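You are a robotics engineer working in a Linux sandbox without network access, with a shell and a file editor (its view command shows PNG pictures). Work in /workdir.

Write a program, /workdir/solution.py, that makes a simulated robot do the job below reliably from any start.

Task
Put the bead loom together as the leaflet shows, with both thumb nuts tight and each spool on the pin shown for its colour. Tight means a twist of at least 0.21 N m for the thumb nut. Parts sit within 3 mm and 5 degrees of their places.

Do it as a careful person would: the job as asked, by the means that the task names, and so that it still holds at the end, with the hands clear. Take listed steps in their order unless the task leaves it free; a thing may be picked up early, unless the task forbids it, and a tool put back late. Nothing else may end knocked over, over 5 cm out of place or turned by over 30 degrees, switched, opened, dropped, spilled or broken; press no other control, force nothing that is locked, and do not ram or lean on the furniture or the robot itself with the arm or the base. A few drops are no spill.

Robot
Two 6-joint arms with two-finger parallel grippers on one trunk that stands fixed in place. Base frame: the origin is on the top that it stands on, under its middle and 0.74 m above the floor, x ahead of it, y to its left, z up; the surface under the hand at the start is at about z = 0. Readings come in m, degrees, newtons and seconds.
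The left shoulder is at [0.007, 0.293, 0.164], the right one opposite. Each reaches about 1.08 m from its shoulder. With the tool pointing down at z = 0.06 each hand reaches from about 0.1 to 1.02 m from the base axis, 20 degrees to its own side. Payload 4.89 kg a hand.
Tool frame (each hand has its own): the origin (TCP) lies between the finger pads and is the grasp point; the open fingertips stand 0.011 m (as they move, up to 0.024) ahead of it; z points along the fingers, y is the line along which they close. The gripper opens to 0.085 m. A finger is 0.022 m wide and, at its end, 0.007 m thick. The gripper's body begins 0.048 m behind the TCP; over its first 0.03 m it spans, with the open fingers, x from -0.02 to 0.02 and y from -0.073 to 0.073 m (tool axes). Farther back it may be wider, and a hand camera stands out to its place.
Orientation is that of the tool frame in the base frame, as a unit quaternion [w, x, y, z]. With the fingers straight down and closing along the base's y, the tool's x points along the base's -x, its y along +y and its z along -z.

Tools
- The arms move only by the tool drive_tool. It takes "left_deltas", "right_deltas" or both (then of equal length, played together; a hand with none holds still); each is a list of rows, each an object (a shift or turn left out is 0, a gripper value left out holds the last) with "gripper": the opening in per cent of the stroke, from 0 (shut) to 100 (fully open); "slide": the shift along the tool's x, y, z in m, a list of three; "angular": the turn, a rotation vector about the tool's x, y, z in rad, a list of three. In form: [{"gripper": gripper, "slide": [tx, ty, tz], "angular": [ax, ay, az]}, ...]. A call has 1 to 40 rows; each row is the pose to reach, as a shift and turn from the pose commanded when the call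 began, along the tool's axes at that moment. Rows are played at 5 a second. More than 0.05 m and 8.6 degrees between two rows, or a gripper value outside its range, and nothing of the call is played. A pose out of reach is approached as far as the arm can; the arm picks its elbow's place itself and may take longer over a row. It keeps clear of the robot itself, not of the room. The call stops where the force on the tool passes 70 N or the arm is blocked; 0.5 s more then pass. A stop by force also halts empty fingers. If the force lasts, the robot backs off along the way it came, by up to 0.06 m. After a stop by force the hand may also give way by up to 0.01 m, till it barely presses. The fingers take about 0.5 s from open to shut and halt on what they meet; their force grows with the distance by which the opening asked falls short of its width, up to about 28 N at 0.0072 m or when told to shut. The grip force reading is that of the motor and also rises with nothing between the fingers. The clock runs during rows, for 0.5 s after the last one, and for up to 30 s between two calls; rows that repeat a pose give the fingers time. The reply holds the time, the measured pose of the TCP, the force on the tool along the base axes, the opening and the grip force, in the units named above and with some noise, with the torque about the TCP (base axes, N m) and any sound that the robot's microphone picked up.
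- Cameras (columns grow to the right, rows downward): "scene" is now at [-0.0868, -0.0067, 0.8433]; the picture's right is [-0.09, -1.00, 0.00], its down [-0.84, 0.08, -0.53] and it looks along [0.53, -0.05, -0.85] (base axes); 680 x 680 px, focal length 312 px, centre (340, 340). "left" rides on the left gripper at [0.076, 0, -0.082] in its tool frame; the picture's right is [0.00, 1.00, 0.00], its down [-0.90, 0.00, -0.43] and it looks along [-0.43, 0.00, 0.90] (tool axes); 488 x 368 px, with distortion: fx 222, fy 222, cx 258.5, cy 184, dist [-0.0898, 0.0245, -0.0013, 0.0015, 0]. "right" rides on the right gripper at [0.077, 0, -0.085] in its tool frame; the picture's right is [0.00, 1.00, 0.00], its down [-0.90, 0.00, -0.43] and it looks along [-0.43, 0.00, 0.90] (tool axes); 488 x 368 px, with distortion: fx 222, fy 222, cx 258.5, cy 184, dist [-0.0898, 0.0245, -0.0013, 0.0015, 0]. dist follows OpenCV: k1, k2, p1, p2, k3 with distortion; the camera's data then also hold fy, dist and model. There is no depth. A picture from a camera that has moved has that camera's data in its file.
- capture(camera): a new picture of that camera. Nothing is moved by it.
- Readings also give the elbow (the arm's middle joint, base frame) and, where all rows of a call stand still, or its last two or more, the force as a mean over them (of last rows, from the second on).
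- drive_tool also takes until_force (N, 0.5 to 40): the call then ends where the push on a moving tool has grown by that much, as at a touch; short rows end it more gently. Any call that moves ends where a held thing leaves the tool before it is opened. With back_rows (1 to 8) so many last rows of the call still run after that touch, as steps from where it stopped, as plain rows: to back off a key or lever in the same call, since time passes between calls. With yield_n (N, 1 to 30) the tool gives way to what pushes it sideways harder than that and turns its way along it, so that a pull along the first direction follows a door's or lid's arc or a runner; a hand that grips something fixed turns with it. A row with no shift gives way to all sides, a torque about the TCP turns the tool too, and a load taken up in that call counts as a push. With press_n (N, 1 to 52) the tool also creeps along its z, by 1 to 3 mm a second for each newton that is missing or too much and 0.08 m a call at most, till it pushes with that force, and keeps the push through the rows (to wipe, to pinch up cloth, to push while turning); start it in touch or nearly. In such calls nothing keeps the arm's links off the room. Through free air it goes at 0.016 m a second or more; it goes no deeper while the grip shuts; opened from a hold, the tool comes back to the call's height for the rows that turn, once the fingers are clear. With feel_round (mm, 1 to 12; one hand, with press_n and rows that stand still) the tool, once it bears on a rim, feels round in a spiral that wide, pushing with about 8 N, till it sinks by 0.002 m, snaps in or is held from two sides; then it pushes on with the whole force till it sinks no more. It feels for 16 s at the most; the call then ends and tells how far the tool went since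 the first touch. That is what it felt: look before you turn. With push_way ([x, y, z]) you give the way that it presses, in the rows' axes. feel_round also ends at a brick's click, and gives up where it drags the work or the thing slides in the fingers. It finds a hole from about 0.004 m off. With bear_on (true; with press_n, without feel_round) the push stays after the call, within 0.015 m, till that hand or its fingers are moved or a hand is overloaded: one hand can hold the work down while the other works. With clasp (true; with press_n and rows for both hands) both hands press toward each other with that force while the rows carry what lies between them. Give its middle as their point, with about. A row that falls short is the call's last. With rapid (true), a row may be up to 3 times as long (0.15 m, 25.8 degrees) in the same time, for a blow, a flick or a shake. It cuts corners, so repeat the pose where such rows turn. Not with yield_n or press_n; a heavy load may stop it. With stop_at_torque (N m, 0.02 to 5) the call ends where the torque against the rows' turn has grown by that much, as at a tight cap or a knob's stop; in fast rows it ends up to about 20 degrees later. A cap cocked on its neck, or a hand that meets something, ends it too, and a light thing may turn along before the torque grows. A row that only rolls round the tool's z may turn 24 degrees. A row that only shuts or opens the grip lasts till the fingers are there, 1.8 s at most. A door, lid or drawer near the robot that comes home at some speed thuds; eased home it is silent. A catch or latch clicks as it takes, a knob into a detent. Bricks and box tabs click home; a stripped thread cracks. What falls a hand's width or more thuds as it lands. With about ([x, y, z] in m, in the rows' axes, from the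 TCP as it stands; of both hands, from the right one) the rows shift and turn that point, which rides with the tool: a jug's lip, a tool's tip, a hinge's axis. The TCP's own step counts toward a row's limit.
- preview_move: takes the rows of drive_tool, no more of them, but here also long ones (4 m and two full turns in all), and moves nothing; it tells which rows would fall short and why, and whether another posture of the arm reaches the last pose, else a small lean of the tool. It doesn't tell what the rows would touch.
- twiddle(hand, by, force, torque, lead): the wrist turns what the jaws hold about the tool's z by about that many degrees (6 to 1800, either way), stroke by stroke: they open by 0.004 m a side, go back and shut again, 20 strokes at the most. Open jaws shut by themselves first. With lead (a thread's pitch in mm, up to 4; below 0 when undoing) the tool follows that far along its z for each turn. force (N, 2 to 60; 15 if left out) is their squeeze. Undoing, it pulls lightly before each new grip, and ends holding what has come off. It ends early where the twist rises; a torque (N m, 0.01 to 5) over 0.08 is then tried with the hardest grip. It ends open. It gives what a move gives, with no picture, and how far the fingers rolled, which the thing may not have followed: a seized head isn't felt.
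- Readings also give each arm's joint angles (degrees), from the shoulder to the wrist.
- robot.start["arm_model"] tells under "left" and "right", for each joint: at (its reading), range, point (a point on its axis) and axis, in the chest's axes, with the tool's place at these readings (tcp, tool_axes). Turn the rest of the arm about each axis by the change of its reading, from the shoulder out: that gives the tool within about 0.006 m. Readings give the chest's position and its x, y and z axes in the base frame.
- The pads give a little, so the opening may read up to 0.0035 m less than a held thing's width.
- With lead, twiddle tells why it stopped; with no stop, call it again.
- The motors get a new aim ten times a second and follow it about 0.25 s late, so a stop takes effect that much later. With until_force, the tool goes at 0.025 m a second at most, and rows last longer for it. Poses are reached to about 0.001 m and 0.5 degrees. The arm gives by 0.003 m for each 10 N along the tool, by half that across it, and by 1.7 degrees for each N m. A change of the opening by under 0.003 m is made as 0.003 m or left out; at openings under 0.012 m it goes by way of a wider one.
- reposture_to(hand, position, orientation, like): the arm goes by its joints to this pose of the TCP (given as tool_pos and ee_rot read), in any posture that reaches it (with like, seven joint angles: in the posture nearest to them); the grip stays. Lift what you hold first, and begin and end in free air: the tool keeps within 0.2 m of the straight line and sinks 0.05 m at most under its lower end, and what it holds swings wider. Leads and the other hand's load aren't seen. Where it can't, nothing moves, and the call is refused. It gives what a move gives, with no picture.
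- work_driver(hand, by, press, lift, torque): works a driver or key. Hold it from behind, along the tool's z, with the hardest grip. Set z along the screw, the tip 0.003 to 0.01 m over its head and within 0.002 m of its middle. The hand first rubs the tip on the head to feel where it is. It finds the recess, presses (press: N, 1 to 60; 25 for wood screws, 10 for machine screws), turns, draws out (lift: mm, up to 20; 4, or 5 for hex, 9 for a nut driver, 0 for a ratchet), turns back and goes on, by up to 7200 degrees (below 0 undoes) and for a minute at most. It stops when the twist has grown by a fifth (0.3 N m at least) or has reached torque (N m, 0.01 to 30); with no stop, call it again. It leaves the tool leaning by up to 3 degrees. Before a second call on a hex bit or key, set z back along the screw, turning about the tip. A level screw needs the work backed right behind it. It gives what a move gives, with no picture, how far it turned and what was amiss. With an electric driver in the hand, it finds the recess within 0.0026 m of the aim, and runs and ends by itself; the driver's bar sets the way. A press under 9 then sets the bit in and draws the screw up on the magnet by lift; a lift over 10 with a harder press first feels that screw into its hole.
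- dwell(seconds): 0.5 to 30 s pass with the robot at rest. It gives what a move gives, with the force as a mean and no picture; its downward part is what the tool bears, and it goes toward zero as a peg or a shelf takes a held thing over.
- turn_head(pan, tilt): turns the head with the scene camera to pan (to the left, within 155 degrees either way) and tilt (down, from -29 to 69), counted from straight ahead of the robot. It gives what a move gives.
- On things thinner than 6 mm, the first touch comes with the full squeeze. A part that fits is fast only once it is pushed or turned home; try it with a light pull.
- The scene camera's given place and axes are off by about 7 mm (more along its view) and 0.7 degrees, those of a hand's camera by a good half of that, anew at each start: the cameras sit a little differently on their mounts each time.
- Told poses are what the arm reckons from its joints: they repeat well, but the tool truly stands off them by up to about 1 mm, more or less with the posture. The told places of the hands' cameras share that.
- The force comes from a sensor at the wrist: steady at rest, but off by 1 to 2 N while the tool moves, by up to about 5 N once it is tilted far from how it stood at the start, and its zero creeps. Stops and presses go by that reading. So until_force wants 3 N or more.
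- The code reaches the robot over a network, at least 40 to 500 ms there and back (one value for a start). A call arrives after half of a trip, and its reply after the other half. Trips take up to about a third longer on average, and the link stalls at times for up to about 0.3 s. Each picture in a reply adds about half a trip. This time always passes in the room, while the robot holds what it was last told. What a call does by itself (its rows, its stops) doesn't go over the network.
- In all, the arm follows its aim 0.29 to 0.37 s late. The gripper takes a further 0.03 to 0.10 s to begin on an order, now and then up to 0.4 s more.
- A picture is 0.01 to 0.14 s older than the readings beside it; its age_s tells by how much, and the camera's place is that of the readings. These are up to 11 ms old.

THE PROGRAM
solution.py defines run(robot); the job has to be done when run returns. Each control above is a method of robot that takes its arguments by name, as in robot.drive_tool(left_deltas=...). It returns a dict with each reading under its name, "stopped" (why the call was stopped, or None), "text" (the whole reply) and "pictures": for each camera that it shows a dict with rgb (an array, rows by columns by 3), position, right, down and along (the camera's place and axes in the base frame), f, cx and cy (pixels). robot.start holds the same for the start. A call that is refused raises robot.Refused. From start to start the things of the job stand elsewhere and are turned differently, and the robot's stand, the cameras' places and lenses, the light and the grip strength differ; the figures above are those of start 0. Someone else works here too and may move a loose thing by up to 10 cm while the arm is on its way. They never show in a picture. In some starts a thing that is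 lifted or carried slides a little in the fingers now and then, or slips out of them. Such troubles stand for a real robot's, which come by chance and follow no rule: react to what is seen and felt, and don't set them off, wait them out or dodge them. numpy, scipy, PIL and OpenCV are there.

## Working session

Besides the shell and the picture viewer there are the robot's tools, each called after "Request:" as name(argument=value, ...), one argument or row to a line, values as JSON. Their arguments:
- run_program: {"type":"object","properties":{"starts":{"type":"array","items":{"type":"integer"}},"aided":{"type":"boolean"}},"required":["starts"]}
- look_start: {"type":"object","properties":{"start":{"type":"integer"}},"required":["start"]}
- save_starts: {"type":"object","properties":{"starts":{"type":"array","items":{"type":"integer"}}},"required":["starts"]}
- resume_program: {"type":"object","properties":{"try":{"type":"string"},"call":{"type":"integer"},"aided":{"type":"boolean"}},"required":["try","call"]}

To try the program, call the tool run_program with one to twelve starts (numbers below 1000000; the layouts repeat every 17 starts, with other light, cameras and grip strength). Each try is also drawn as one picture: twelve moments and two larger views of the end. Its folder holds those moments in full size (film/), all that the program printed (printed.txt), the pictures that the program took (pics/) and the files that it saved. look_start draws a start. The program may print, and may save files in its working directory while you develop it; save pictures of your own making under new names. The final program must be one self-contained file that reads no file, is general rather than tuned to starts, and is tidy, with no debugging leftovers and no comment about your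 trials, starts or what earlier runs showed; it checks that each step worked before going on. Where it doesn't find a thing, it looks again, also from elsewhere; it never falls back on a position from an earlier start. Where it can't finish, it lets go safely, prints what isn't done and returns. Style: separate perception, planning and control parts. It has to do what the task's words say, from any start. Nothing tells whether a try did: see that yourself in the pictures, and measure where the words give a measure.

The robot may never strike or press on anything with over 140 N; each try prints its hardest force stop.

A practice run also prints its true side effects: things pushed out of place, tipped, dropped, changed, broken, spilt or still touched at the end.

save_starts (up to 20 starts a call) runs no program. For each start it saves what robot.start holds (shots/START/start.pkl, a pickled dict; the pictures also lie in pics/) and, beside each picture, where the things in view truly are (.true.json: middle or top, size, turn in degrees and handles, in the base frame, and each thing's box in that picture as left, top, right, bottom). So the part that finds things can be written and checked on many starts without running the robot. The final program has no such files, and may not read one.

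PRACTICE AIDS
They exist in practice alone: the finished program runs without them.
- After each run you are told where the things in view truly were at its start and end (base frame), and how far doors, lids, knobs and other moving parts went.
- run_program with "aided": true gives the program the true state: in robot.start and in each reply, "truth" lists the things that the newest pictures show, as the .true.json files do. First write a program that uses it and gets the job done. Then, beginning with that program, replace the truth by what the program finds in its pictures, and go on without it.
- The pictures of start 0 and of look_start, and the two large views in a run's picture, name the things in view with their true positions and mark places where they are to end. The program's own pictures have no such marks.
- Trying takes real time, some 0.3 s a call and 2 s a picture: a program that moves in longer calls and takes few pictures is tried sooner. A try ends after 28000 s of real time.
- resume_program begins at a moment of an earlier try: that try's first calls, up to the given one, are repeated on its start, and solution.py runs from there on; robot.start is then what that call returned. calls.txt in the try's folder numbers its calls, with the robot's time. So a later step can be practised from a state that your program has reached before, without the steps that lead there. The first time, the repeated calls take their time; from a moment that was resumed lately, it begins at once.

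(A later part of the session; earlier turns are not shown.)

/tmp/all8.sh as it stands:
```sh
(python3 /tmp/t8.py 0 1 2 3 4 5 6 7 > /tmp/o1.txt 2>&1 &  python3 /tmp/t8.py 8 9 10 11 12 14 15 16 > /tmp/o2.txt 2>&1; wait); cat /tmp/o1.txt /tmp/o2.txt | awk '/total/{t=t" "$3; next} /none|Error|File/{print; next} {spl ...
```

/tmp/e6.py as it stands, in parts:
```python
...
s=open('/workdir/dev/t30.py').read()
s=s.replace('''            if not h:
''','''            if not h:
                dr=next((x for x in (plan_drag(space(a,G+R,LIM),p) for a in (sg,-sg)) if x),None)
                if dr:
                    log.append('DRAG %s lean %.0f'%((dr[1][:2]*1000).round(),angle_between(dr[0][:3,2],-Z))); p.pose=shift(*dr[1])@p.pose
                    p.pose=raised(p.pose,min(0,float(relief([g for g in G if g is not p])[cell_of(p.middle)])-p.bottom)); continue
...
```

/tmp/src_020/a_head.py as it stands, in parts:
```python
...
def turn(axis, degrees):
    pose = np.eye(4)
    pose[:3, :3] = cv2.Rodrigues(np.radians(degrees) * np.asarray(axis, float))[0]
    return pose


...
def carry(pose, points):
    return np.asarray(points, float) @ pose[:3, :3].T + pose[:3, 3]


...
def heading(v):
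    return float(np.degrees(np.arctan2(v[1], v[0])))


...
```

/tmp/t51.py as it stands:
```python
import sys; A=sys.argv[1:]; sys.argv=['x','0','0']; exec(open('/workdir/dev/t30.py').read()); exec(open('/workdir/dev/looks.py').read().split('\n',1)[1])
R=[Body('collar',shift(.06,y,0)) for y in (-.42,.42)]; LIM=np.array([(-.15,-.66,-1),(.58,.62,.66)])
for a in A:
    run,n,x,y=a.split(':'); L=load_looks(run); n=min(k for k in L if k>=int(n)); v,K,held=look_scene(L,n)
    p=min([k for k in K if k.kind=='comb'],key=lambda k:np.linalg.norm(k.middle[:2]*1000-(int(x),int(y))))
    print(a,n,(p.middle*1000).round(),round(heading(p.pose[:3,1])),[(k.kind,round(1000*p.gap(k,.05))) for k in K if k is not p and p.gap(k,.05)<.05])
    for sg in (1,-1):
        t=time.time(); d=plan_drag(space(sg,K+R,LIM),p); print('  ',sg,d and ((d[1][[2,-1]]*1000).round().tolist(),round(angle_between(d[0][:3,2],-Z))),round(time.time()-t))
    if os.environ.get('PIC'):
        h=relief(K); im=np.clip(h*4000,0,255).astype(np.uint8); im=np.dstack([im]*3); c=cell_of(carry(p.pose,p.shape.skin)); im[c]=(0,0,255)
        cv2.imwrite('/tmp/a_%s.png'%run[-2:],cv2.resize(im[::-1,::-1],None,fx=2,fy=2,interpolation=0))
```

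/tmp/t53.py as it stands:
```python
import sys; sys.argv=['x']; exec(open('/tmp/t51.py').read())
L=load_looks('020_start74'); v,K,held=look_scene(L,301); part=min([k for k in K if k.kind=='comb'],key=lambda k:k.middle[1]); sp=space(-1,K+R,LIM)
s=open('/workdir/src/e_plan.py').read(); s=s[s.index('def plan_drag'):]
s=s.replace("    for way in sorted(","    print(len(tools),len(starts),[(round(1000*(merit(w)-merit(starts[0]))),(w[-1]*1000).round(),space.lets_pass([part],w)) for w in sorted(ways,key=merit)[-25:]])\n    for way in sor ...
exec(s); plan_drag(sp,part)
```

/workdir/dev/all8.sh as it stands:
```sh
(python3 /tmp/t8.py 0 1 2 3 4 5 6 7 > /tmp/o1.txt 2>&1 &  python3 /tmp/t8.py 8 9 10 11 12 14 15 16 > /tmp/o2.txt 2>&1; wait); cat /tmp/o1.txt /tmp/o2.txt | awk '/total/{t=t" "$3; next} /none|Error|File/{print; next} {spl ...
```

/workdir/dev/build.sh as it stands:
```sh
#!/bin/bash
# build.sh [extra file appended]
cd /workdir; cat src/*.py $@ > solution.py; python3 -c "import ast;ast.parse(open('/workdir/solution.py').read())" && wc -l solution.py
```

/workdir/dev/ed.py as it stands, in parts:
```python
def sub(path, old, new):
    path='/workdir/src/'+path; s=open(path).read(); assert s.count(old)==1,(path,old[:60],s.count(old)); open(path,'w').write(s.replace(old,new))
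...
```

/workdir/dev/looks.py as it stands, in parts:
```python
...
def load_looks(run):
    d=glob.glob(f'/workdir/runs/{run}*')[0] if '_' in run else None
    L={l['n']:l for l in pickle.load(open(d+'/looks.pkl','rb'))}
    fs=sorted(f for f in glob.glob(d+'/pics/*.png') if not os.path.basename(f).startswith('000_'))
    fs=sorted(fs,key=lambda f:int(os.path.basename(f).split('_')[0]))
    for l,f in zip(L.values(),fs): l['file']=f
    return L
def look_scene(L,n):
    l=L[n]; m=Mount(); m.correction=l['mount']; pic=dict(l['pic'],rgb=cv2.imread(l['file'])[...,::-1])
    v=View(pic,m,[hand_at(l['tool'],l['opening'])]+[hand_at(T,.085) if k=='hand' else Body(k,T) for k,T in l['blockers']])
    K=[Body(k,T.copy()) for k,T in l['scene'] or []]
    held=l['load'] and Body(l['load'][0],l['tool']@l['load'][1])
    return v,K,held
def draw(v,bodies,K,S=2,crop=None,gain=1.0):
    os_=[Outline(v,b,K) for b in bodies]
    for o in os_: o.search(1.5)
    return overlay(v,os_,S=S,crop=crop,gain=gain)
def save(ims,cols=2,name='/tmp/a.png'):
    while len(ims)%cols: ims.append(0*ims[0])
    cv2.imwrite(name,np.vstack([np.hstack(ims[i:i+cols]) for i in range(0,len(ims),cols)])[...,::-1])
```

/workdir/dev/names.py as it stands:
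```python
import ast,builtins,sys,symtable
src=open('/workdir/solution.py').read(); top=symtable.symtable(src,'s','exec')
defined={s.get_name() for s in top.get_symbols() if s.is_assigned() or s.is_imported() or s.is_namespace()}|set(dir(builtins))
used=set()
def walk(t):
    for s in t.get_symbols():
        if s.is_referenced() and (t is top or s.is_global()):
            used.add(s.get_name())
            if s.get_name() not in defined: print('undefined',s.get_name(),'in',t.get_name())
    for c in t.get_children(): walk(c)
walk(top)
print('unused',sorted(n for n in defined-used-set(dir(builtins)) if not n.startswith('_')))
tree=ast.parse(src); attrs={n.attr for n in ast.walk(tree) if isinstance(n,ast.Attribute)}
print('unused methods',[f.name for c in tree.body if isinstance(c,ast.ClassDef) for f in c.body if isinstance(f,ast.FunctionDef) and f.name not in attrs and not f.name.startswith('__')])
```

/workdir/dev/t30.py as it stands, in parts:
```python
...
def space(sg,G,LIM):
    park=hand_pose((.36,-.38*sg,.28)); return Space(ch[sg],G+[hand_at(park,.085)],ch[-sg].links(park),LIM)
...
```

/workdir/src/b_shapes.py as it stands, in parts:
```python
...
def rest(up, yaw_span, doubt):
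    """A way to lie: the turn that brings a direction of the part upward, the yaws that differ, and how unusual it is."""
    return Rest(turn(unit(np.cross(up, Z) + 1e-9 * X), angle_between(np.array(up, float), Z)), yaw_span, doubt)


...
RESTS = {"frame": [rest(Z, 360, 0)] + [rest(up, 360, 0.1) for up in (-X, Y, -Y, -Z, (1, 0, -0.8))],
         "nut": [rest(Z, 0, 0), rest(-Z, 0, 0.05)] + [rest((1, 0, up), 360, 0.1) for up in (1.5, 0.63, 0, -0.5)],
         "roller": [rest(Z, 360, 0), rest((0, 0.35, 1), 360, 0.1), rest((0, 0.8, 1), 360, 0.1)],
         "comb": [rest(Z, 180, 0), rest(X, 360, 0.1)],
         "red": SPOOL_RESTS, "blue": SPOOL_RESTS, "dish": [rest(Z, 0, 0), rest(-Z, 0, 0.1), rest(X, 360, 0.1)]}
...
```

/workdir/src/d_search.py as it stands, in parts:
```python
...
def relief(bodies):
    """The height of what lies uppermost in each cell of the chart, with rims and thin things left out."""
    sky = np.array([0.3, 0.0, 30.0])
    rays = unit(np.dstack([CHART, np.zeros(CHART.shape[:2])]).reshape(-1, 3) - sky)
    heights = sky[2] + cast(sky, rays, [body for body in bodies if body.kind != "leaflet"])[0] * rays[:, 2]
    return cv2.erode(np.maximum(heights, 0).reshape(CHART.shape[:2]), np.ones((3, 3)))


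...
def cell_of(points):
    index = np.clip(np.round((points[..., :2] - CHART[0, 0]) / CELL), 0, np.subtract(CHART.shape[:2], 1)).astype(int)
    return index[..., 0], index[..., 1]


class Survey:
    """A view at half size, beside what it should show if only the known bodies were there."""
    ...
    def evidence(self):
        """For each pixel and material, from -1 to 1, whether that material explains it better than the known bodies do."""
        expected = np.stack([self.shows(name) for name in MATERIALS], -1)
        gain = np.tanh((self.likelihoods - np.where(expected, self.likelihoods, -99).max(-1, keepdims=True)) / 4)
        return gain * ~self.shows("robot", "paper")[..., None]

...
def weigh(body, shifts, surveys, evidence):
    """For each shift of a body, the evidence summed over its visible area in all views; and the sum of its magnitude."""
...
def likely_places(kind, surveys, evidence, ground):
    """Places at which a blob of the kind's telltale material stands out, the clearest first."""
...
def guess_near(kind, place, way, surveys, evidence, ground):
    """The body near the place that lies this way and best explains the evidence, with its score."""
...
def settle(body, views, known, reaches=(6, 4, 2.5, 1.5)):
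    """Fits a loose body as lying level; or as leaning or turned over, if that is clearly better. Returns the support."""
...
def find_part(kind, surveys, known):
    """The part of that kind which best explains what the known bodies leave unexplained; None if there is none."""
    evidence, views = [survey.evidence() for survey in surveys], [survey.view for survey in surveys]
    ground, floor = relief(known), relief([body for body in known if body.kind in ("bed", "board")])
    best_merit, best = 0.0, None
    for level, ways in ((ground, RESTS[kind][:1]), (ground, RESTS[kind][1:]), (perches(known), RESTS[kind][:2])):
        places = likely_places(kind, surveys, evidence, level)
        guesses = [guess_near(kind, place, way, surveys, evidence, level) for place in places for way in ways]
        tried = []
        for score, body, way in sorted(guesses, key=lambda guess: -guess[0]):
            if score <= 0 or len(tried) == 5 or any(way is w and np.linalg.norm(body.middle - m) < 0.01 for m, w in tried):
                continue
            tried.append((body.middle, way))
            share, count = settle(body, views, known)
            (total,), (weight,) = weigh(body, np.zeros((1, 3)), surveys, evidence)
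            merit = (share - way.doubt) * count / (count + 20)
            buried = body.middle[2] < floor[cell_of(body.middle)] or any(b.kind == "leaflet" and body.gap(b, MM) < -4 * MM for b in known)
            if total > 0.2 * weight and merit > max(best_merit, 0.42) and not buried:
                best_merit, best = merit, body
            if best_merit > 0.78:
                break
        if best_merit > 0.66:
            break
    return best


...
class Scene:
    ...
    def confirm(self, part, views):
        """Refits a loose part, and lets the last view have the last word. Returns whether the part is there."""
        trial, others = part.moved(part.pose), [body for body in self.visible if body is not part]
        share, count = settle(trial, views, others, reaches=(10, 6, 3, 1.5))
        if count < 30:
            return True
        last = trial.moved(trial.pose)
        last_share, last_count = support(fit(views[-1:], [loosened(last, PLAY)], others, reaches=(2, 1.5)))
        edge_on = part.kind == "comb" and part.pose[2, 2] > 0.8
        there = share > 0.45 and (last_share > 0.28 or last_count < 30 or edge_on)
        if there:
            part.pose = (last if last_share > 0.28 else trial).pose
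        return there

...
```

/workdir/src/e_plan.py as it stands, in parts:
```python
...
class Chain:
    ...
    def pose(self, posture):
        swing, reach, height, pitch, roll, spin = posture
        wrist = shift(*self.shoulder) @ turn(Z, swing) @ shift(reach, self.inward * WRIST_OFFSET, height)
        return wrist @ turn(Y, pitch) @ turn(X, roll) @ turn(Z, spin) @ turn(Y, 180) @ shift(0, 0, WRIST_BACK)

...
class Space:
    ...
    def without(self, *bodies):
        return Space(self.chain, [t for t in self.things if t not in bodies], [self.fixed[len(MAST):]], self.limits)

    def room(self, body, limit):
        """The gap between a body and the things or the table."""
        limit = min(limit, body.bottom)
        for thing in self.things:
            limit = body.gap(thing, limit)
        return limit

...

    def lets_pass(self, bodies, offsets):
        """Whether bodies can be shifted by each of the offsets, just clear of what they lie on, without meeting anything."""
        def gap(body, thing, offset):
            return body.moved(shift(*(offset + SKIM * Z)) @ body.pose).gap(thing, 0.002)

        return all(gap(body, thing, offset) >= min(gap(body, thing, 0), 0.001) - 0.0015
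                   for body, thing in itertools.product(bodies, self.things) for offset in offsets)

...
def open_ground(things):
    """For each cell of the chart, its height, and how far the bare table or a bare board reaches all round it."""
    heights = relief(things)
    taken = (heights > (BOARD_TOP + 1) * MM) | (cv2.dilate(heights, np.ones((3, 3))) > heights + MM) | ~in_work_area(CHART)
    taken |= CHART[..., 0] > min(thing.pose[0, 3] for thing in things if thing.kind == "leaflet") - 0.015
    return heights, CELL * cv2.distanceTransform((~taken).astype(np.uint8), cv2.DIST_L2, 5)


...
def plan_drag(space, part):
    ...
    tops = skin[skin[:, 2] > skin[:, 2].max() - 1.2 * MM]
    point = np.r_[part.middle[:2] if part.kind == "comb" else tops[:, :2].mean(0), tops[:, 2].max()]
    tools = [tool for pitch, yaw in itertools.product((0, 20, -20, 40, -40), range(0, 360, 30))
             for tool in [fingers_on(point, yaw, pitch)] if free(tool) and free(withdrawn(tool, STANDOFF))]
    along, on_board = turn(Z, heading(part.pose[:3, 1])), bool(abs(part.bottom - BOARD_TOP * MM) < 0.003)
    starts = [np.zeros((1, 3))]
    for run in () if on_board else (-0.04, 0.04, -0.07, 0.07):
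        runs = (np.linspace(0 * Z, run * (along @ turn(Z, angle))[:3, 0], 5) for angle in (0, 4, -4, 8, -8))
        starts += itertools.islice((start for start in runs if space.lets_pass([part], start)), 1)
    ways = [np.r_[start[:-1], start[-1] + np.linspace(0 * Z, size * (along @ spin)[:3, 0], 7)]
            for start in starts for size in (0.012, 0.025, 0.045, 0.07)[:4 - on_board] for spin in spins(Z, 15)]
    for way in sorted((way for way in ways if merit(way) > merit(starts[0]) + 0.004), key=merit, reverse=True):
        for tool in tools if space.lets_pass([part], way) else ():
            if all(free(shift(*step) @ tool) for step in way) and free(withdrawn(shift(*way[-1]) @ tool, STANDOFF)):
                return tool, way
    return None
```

View /tmp/a.png

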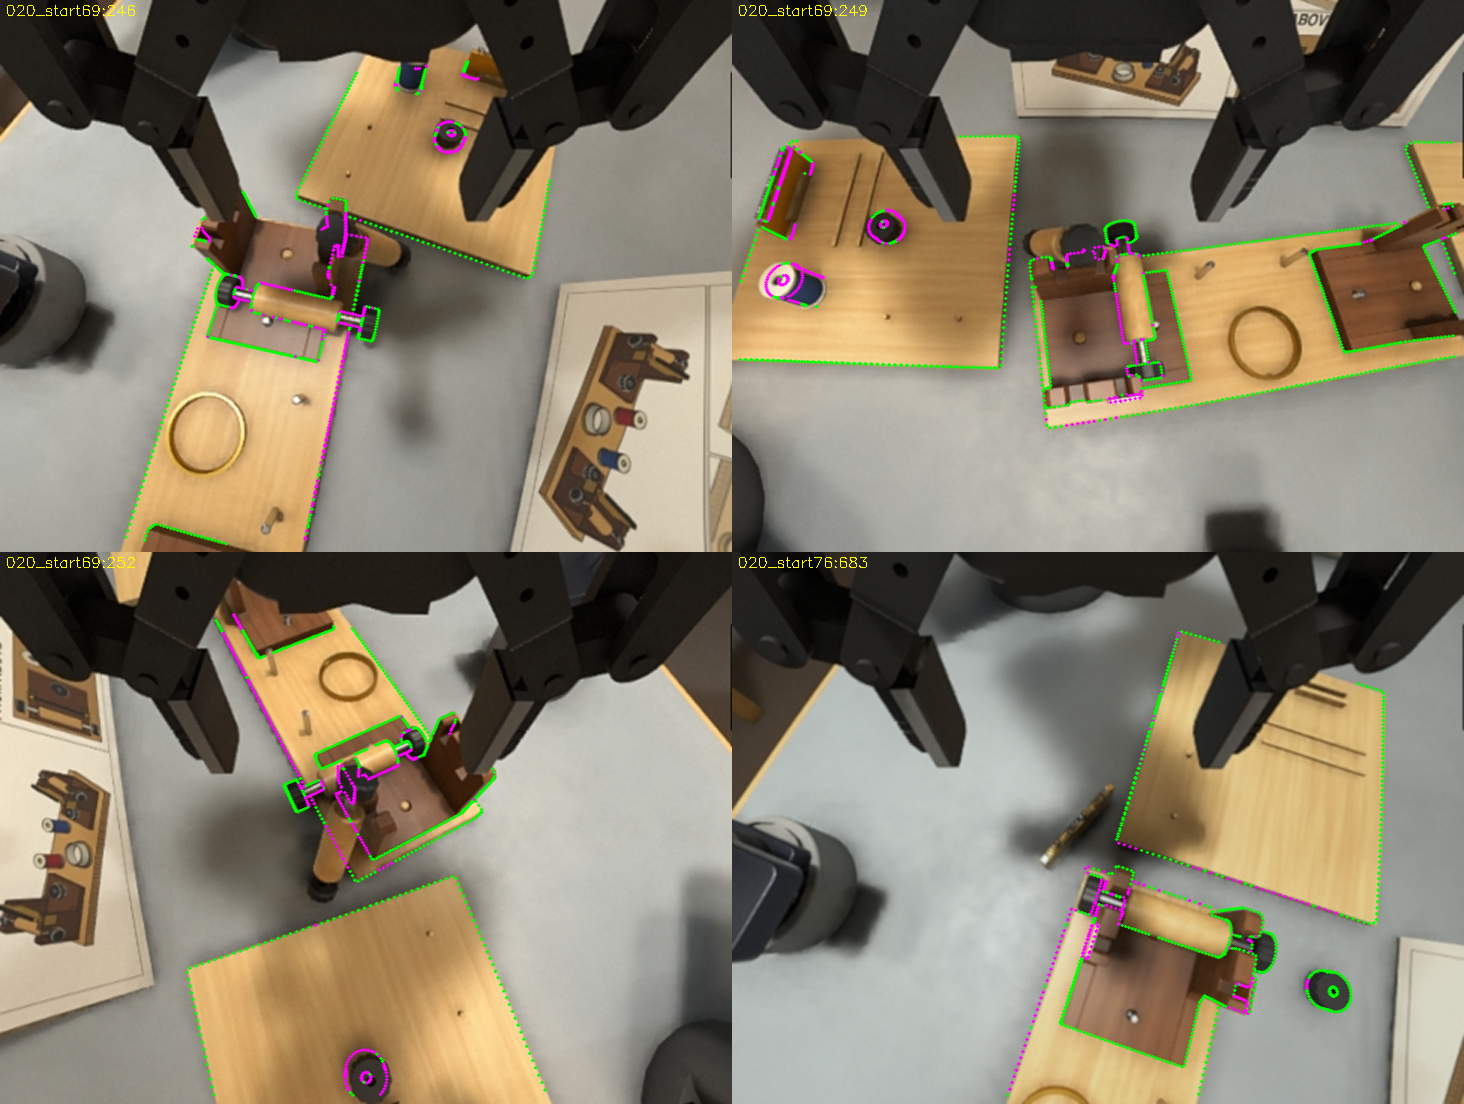

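```bash
cd /workdir; python3 - <<'E'
exec(open('/workdir/dev/ed.py').read())
sub('b_shapes.py','''[rest(Z, 360, 0), rest((0, 0.35, 1), 360, 0.1), rest((0, 0.8, 1), 360, 0.1)],
         "comb"''','''[rest(Z, 360, 0)] + [rest((0, slope, 1), 360, 0.1) for slope in (0.35, 0.8, 1.5)],
         "comb"''')
E
python3 /tmp/t54.py 020_start69:243:roller; grep -e "find comb" -e "## survey" runs/020_start76/trace.txt | awk '$1>=680' | cut -c1-120 | head -5; cat > /tmp/t55.py <<'E'
import sys; A=sys.argv[1:]; exec(open('/workdir/dev/looks.py').read())
for a in A:
    run,n,kind=a.split(':'); L=load_looks(run); ns=[k for k in L if k>int(n)][:3]; V=[look_scene(L,k)[0] for k in ns]; K=look_scene(L,ns[0])[1]
    S=[Survey(v,K) for v in V]; E=[s.evidence() for s in S]; g=relief(K); P=likely_places(kind,S,E,g); print((np.array(P)*1000).round().tolist())
    G=[guess_near(kind,p,w,S,E,g) for p in P for w in RESTS[kind]]
    for sc,b,w in sorted(G,key=lambda x:-x[0])[:5]:
        m=b.middle; r=settle(b,V,K); (t,),(wt,)=weigh(b,np.zeros((1,3)),S,E); print('%.0f'%(sc*1e6),(m*1000).round(),(b.middle*1000).round(),'%.2f %d'%r,'%.2f'%(t/wt))
E
python3 /tmp/t55.py 020_start76:680:comb 020_start69:243:roller
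```

```text
020_start69:243:roller [246, 249, 252] 1 (array([265.6, 130.6,  53.8]), 34) 15
689  1212    find comb None None
700  1229    find comb (338.2,-252.9,2.9 y7.1 t90.0) (0.6177957653999329, 463)
700  1229    find comb None None
709  1247    find comb (338.5,-252.7,2.9 y3.1 t90.0) (0.5865997076034546, 470)
709  1247    find comb None None
[[388.0, 324.0], [208.0, 140.0]]
1765 [203. 130.  16.] [201. 125.  16.] 0.43 464 0.84
26 [363. 334.  12.] [364. 334.  12.] 0.66 6 -0.49
16 [393. 344.  25.] [393. 344.  25.] 0.00 15 -0.28
-1271 [203. 130.   3.] [202. 130.   3.] 0.12 527 -0.32
[[276.0, 108.0], [288.0, 156.0], [56.0, 324.0], [280.0, 56.0], [272.0, 84.0], [248.0, 328.0], [244.0, 136.0], [224.0, 88.0]]
2854 [267. 130.  54.] [266. 131.  54.] 0.60 434 0.88
1029 [272. 139.  45.] [271. 135.  45.] 0.17 429 0.30
598 [283. 161.  21.] [282. 162.  21.] 0.09 503 0.10
545 [310. 190.  21.] [311. 193.  21.] 0.21 312 0.26
502 [264. 129.  32.] [263. 125.  30.] 0.20 388 0.14
```

```bash
cd /workdir; cat > /tmp/t56.py <<'E'
import sys; A=sys.argv[1:]; exec(open('/workdir/dev/looks.py').read())
run,n,kind=A[0].split(':'); L=load_looks(run); ns=[k for k in L if k>int(n)][:3]; V=[look_scene(L,k)[0] for k in ns]; K=look_scene(L,ns[0])[1]
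S=[Survey(v,K) for v in V]; E=[s.evidence() for s in S]; g=relief(K); P=likely_places(kind,S,E,g)
sc,b,w=max([guess_near(kind,p,w,S,E,g) for p in P for w in RESTS[kind]],key=lambda x:x[0]); print(heading(b.pose[:3,1])); r=settle(b,V,K); print(r,heading(b.pose[:3,1]),[(t['centre'],t['yaw'],t['tilt']) for t in L[ns[0]]['truth'] if 'comb' in t['name']])
save([draw(v,[b],K,S=4,crop=(400,400)) for v in V],3)
E
python3 /tmp/t56.py 020_start76:680:comb
```

```text
-110.00000000000001
(0.4321082532405853, 464) -111.09450889899584 [([0.2, 0.126, 0.016], -21.0, 0), ([0.339, -0.268, 0.003], 67.0, 90)]
```

View /tmp/a.png

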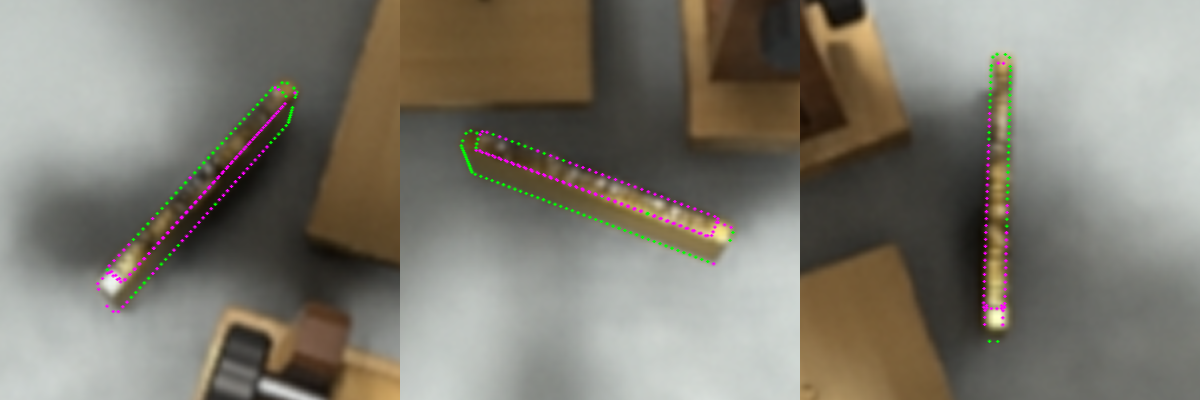

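```bash
cd /workdir; python3 - <<'E'
exec(open('/workdir/dev/ed.py').read())
sub('d_search.py','''            merit = (share - way.doubt) * count / (count + 20)
''','''            merit = (share - way.doubt + 0.25 * max(total / (weight + 1e-9) - 0.6, 0) * (share < 0.5)) * count / (count + 20)
''')
sub('d_search.py','''        there = share > 0.45 and (last_share''','''        there = share > (0.38 if edge_on else 0.45) and (last_share''')
E
python3 /tmp/t54.py 020_start76:680:comb; cat >> /tmp/t53.py <<'E'
sp=sp.without(part); d=turn(Z,heading(part.pose[:3,1])+4)[:3,0]*-.07
for a in (-15,0,15,30,45,60,75,90): 
    o=.012*turn(Z,heading(part.pose[:3,1])+180+a)[:3,0]; w=np.r_[np.linspace(0*Z,d,5),[d+o]]; skin=carry(part.pose,part.shape.skin); room=np.minimum(open_ground([t for t in sp.things if t.kind!='hand'])[1],.035)
    r=room[cell_of(skin+w[-1])]; r0=room[cell_of(skin)]; print(a,(w[-1]*1000).round(),sp.lets_pass([part],w),round(1000*r.mean()),round(1000*r.min()),round(1000*r0.mean()),round(1000*r0.min()))
E
python3 /tmp/t53.py | tail -8
```

```text
020_start76:680:comb [683, 686, 689] 1 (array([200.7, 125.5,  15.7]), 90) 3
-15 [81. -6.  0.] False 16 0 15 4
0 [82. -3.  0.] False 17 0 15 4
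15 [82.  0.  0.] False 18 0 15 4
30 [81.  3.  0.] False 19 0 15 4
45 [79.  6.  0.] False 21 0 15 4
60 [77.  8.  0.] False 22 4 15 4
75 [74.  9.  0.] False 23 8 15 4
90 [71. 10.  0.] False 23 8 15 4
```

```bash
cd /workdir; python3 - <<'E'
exec(open('/workdir/dev/ed.py').read())
sub('e_plan.py','''    def lets_pass(self, bodies, offsets):
        """Whether bodies can be shifted by each of the offsets, just clear of what they lie on, without meeting anything."""''','''    def lets_pass(self, bodies, offsets, rub=0.0015):
        """Whether bodies can be shifted by each of the offsets, just clear of what they lie on, and at most brush a thing."""''')
sub('e_plan.py','0.001) - 0.0015\n','0.001) - rub\n')
sub('e_plan.py','if space.lets_pass([part], start))','if space.lets_pass([part], start, 0.003))')
sub('e_plan.py','if space.lets_pass([part], way) else','if space.lets_pass([part], way, 0.003) else')
E
python3 /tmp/t51.py 020_start74:300:296:-217 020_start76:630:339:-268; (timeout 570 python3 dev/t30.py 11 14 comb > /tmp/o1.txt 2>&1 & timeout 570 python3 dev/t30.py 12 14 comb > /tmp/o2.txt 2>&1; wait); cat /tmp/o1.txt /tmp/o2.txt | sed 's/air \[[^]]*\] \[[^]]*\]//; s/  */ /g' | cut -c1-150
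```

```text
020_start74:300:296:-217 301 [ 296. -217.    3.] 174 [('bed', 2), ('board', 4), ('nut', 31), ('frame', 14)]
   1 ([[35.0, -1.0, 0.0], [68.0, 10.0, 0.0]], 0) 0
   -1 ([[35.0, -1.0, 0.0], [68.0, 10.0, 0.0]], 0) 0
020_start76:630:339:-268 632 [ 340. -269.    3.] -174 [('bed', 8), ('board', 3), ('nut', 38), ('frame', 15)]
   1 None 1
   -1 ([[35.0, 4.0, 0.0], [62.0, 17.0, 0.0]], 0) 0
ok 9 comb w1 [344 394 12] y-86 HANDL c2 w31/6 0/0 .... 3s | L c1 w6 0/0 4s
ok 12 comb w1 [ 284 -320 12] y-96 HANDR c2 w31/6 0/0 .... 4s | L c0 w6 0/0 4s
FAIL 4 comb w1 [228 409 12] y143 DRAG [ 15. -20.] lean 20 | NONE unless board 7s
ok 6 comb w1 [ 282 -330 12] y96 HANDR c2 w31/6 0/15 .... 6s | R c1 w6 0/0 6s
ok 1 comb w1 [275 228 12] y152 HANDL c2 w31/6 0/0 .... 1s | R c0 w6 0/0 1s
ok 12 comb w1 [269 222 12] y158 HANDL c2 w31/6 0/0 .... 1s | R c0 w6 0/0 1s
ok 11 comb w1 [305 261 12] y-147 HANDL c2 w31/6 0/0 .... 1s | R c0 w6 0/0 1s
ok 14 comb w1 [312 210 12] y103 HANDL c2 w31/6 0/0 .... 1s | R c0 w6 0/0 1s
ok 3 comb w1 [319 339 12] y121 HANDL c2 w31/6 0/0 .... 1s | R c0 w6 0/0 1s
ok 14 comb w1 [ 312 -436 12] y-52 HANDR c2 w31/6 0/0 .... 1s | R c0 w6 0/0 1s
ok 11 comb w1 [312 270 12] y-177 HANDL c2 w31/6 0/0 .... 1s | R c0 w6 0/0 1s
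ok 1 comb w1 [ 289 -329 12] y-136 HANDR c2 w31/6 0/0 .... 3s | L c0 w6 0/0 3s
ok 14 comb w1 [ 294 -356 12] y40 HANDR c2 w31/6 0/0 .... 1s | R c0 w6 0/0 2s
ok 0 comb w1 [ 345 -270 12] y-13 HANDR c2 w31/6 0/0 .... 1s | L c0 w6 0/0 1s
ok 2 comb w1 [382 376 12] y-101 HANDL c2 w31/6 0/0 .... 1s | R c0 w6 0/0 1s
ok 15 comb w1 [353 240 12] y162 HANDL c2 w31/6 0/0 .... 1s | R c0 w6 0/0 1s
ok 6 comb w1 [340 284 12] y-8 HANDL c2 w31/6 0/15 .... 3s | R c0 w6 0/0 5s
ok 14 comb w1 [325 287 12] y-158 HANDL c2 w31/6 0/0 .... 1s | R c0 w6 0/0 1s
ok 12 comb w1 [ 314 -398 12] y134 HANDR c3 w31/6 0/0 .... 3s | L c0 w6 0/0 3s
ok 12 comb w1 [308 284 12] y66 HANDL c2 w31/6 0/15 .... 3s | R c0 w6 0/0 3s
ok 12 comb w1 [ 311 -368 12] y37 HANDR c2 w31/6 0/0 .... 1s | L c0 w6 0/0 2s
ok 10 comb w1 [411 233 12] y88 HANDL c2 w31/6 0/0 .... 1s | R c0 w6 0/0 1s
ok 1 comb w1 [ 305 -339 12] y33 HANDR c2 w31/6 0/0 .... 1s | L c0 w6 0/0 2s
ok 9 comb w1 [309 349 12] y85 HANDL c2 w31/6 0/15 .... 7s | L c1 w6 0/0 7s
ok 16 comb w1 [326 331 12] y-98 HANDL c2 w31/6 0/0 .... 1s | R c1 w6 0/0 1s
ok 16 comb w1 [311 348 12] y-47 HANDL c2 w31/6 0/15 .... 3s | R c1 w6 0/0 4s
ok 10 comb w1 [454 228 12] y-117 HANDL c2 w31/6 0/0 .... 1s | L c0 w6 0/0 1s
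ok 10 comb w1 [ 399 -306 12] y-25 HANDR c2 w31/6 0/0 .... 2s | R c0 w6 0/0 2s
```

```bash
cd /workdir; dev/build.sh && python3 dev/names.py; timeout 575 bash dev/all8.sh | cut -c1-160
```

```text
2253 solution.py
unused ['run']
unused methods []
5 roller 2.1/1 0.66/401 33.5s
7 comb 3.0/2/0 0.78/626 0.8s
10 dish 2.1/1 0.96/315 1.6s
10 roller 2.7/1 0.73/275 8.3s
10 comb 5.0/2/0 0.65/239 3.2s
12 nut 4.2/106 0.73/499 2.1s
15 comb 2.2/1/0 0.86/421 1.4s
16 dish 2.5/1 0.96/385 1.3s
16 comb 1.4/6/-0 0.72/600 9.2s
 41s 45s 61s 60s 43s 91s 33s 46s 38s 41s 39s 85s 48s 38s 34s 69s
```

```bash
cd /workdir; cat /tmp/t8.py | cut -c1-260; cat dev/data.py | cut -c1-240; python3 - <<'E'
import json,glob
for f in sorted(glob.glob('/workdir/shots/12/pics/*.true.json'))[:1]:
    d=json.load(open(f)); d=d if isinstance(d,list) else d.get('things',d)
    print([t for t in d if 'nut' in t['name']])
E
```

```text
exec(open('/workdir/dev/lib.py').read()); exec(open('/workdir/dev/data.py').read())
def shoulder(side,T):
    ch=Chain(np.array([.06,.42 if side=='left' else -.42,.164]))
    return Body('shoulder',flat_pose(*ch.shoulder[:2],0,ch.posture(T)[0]+90-90*ch.inward))
for s in map(int,sys.argv[1:]):
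    _,_,G=load_gt(s); V,M=load_survey(SURVEYS[s])
    for v in V: v.blockers+= [shoulder(v.side,v.blockers[0].pose), shoulder('right',hand_pose((.36,-.38,.28),0)) if v.side=='left' else shoulder('left',hand_pose((.36,.38,.28),-90))]
    t=time.time()
    S=[Survey(v,[]) for v in V]; boards=find_boards(S); bed=find_bed(S,boards); leaf=find_leaflet(S)
    def err(b):
        g=min((g for g in G if g.kind==b.kind),key=lambda g:np.linalg.norm(g.middle-b.middle)); ax=1 if b.kind=='roller' else 2
        e=angle_between(g.pose[:3,ax],b.pose[:3,ax]); y=wrap(heading(g.pose[:3,0])-heading(b.pose[:3,0]))
        if b.kind in('roller','red','blue'): e=min(e,180-e)
        if b.kind in('comb','board'): y=wrap(2*y)/2
        return '%s %.1f/%.0f%s'%(b.kind,np.linalg.norm(g.middle-b.middle)*1000,e,'/%.0f'%y if b.kind in('bed','board','frame','comb','leaflet') else '')
    
    K=boards+[bed,leaf]
    fit(V,[loosened(b,LYING) for b in boards+[bed]],K,list(M.values()),reaches=(12,10,6,4)); turn_bed_right(V,bed,K[:2])
    fit(V,[loosened(leaf,spread((10,20,.1),(.05,.05,3)))],K,reaches=(14,10,6,4))
    fit(V,[loosened(b,LYING) for b in K],K,list(M.values()),reaches=(4,2.5,1.5,1.5))
    print(s,'none? order',read_spool_order(V,leaf)) if read_spool_order(V,leaf)!=('red','blue') else None
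    S=[Survey(v,K) for v in V]
    for k in ('frame','frame','red','blue','dish','roller','roller','comb','comb','nut','nut'):
        t1=time.time(); b=find_part(k,S,K)
        if b is None: print(s,'   none',k); continue
        print(s,err(b),'%.2f/%d'%support([(o.search(1.5),o)[1] for o in (Outline(v,b,K) for v in V)]),'%.1fs'%(time.time()-t1)); K.append(b)
        for x in S: x.add([b])
    print(s,'total %.0fs'%(time.time()-t))
def load_survey(run):
    log=pickle.load(open(f'/workdir/runs/{run}/log.pkl','rb')); mounts={s:Mount() for s in SIDES}
    views=[View(p,mounts[s],[hand_at(T,op)]) for s,p,T,op in log]
    for v,l in zip(views,log): v.side=l[0]
    return views,mounts
SURVEYS={int(d.split('start')[1]):d.split('/')[-1] for d in glob.glob('/workdir/runs/00[89]_*')}
def truth_body(t,side_colour=None):
    c=np.array(t['centre']); n=t['name']; yaw=t['yaw']; z0=t['foot_top_z'][0]
    if n=='loom bed': return Body('bed',flat_pose(c[0],c[1],0,yaw))
    if n=='parts board': return Body('board',flat_pose(c[0],c[1],0,yaw))
    if n=='leaflet': return Body('leaflet',flat_pose(c[0],c[1],0,yaw+90)@shift(-.0965)) if c[2]<.3 else None
    if n=='end frame': return Body('frame',flat_pose(c[0],c[1],c[2]-.035,yaw))
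    if n=='warp roller': return Body('roller',flat_pose(*c,yaw))
    if n=='spring comb': return Body('comb',flat_pose(c[0],c[1],c[2]-.016,yaw))
    if n=='bead dish': return Body('dish',flat_pose(c[0],c[1],c[2]-.01,yaw))
    if n=='thumb nut': return Body('nut',flat_pose(*c,0)@turn(X,t['tilt'])@shift(0,0,-.008))
    if n=='thread spool': return Body('blue' if c[1]>0 else 'red',flat_pose(*c,0)@turn(Y,0 if t['tilt']<45 else 90)@turn(X,0 if t['tilt']<45 else 90)@turn(Y,0 if t['tilt']<45 else 0))
def layout_truth(s):
    out=[]
    for f in glob.glob(f'/workdir/shots/{s}/pics/*.true.json')+glob.glob(f'/workdir/shots/{s+17}/pics/*.true.json')+glob.glob(f'/workdir/shots/{s+34}/pics/*.true.json'):
        d=json.load(open(f))
        for t in (d if isinstance(d,list) else d['things']):
            if not any(u['name']==t['name'] and np.linalg.norm(np.subtract(u['centre'],t['centre']))<.01 for u in out): out.append(t)
    out+=EXTRA.get(s,[])
    return [b for b in map(truth_body,out) if b]
def _t(n,c,yaw=0): return dict(name=n,centre=c,yaw=yaw,tilt=0,foot_top_z=[0,0])
EXTRA={0:[_t('thread spool',[.223,-.335,.027]),_t('bead dish',[.213,-.393,.019])],4:[_t('thread spool',[.184,.46,.027])],6:[_t('thread spool',[.226,-.353,.027]),_t('bead dish',[.229,-.422,.019])],
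 8:[_t('thumb nut',[.25,-.305,.017])],11:[_t('thread spool',[.215,-.318,.027]),_t('bead dish',[.229,-.422,.019])]}
BOARDS={0:(.295,.29,-90),7:(.245,.29,-90),12:(.295,.29,-90),15:(.295,.24,-90),6:(.295,.29,-90),9:(.295,.39,-90),10:(.393,.238,-89),14:(.295,.24,-90),16:(.295,.34,-90),13:(.295,.29,-90)}
for _s,_b in BOARDS.items(): EXTRA.setdefault(_s,[]).append(_t('parts board',[_b[0],_b[1],.009],_b[2]))
def dedupe(bs):
    out=[]
    for b in bs:
        if not any(o.kind==b.kind and distance(o.pose,b.pose)<.01 for o in out): out.append(b)
    return out
def load_gt(s):
    V,M=load_survey(SURVEYS[s]); bs,ms=pickle.load(open('/workdir/dev/gt.pkl','rb'))[s]
    for k in M: M[k].correction=ms[k]
    return V,M,[Body(k,T) for k,T in bs]
def edge_report(outlines,kind,minn=60):
    """per-edge offsets (mm, body axes) that would cancel the misses"""
    sh=SHAPES[kind]; P=sh.edge_points; T=sh.edge_tangents
    brk=np.r_[0,np.cumsum((np.linalg.norm(np.diff(P,axis=0),axis=1)>sh.spacing*MM*2.2)|(np.sum(T[1:]*T[:-1],1)<.8))]
    from scipy.spatial import cKDTree
    tree=cKDTree(P); acc={}
    for o in outlines:
        if o.body.kind!=kind: continue
        d,i=tree.query(o.points); m=o.misses(); J=o.slopes()[0][:,:3]*MM; w=o.quality/(1+(m/.8)**2)**2
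        for k in range(len(m)):
            if o.quality[k]<.3: continue
            if d[k]<1e-6:
                e=brk[i[k]]; pts=P[brk==e]; t=T[brk==e]
                if np.abs(t@t[0]).min()<.9:
                    c=pts.mean(0); ax=unit(np.cross(t[0],t[2])); ax*=np.sign(ax.sum()); row=[J[k]@unit(o.points[k]-c),J[k]@ax,0]; key=('rim',*np.round(c/MM,1),round(np.linalg.norm(pts[0]-c)/MM,1))
                else: row=J[k]; key=('edge',*np.round(pts.mean(0)/MM,1),'xyz'[np.argmax(np.abs(t[0]))])
            else:
                rs=sh.round_sides; q=o.points[k]-rs[:,:3]; j=np.argmin(np.abs(np.linalg.norm(q,axis=1)-rs[:,6])+np.abs(np.sum(q*rs[:,3:6],1)))
                row=[J[k]@unit(q[j]),0,0]; key=('side',round(rs[j,6]/MM,1))
            acc.setdefault(key,[]).append((*row,m[k],w[k]))
    for key in sorted(acc,key=str):
        a=np.array(acc[key])
        if len(a)<minn: continue
        A=a[:,:3]; x=-np.linalg.solve(A.T@(a[:,4:]*A)+3*np.eye(3),A.T@(a[:,4]*a[:,3]))
        print('  ',kind,' '.join(str(k) for k in key),len(a),np.round(x,2))
[{'name': 'thumb nut', 'centre': [0.243, 0.348, 0.017], 'size': [0.028, 0.028, 0.016], 'yaw': -124.0, 'tilt': 0, 'foot_top_z': [0.009, 0.025]}, {'name': 'thumb nut', 'centre': [0.206, -0.232, 0.013], 'size': [0.028, 0.028, 0.016], 'yaw': -34.0, 'tilt': 61, 'foot_top_z': [-0.007, 0.034]}]
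```

```bash
cd /workdir; sed -e "s/print(s,err(b),/k=='nut' and print('  NUT',(b.middle*1000).round(1),b.pose[:3,2].round(2),[((g.middle*1000).round(1),g.pose[:3,2].round(2)) for g in G if g.kind=='nut' and g.pose[2,2]<.9]); print(s,err(b),/" /tmp/t8.py > /tmp/t8b.py; python3 /tmp/t8b.py 12 | grep NUT; grep -e "settle.* nut" -e "find nut" runs/016_start46/trace.txt | sed 's/  */ /g' | cut -c1-170 | head -8
```

```text
  NUT [243.2 348.   16.9] [0. 0. 1.] [(array([ 205.7, -230. ,   12.6]), array([-0.04, -0.87,  0.48]))]
  NUT [ 205.5 -233.9   11.2] [-0.1   0.71  0.69] [(array([ 205.7, -230. ,   12.6]), array([-0.04, -0.87,  0.48]))]
 39 43 find nut (242.8,347.5,8.8 y-0.2 t0.0) (0.9483872895084676, 336)
 39 43 find nut (205.8,-239.6,11.0 y-91.6 t60.8) (0.861085529418444, 461)
101 176 settle2 nut 0.94 163 [0.32 -0.19 -0.11|0.0 0.0 -0.1] (242.7,347.2,8.7 y-75.2 t0.0) TRUE-est [0.3 0.8 0.3] yaw -124.0 tilt 0
117 204 settle2 nut 0.81 162 [0.90 -0.41 1.36|-0.1 -0.1 -0.0] (236.8,57.9,35.2 y102.1 t0.0) TRUE-est [ 0.2 0.1 -1.2] yaw 131.0 tilt 0
188 396 settle2 nut 0.88 171 [-2.19 0.17 -1.51|-0.9 3.3 4.8] (205.7,-239.8,8.4 y-55.1 t57.8) TRUE-est [1.3 1.1 0.4] yaw -34.0 tilt 61
204 425 settle2 nut 0.88 168 [-0.74 0.43 1.30|0.1 0.1 0.0] (275.7,-110.9,35.5 y-77.6 t0.0) TRUE-est [ 0.3 0.9 -1.6] yaw 73.0 tilt 0
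```

```bash
cd /workdir; cp -r src /tmp/src_021; dev/build.sh dev/trace.py
```

```text
2390 solution.py
```

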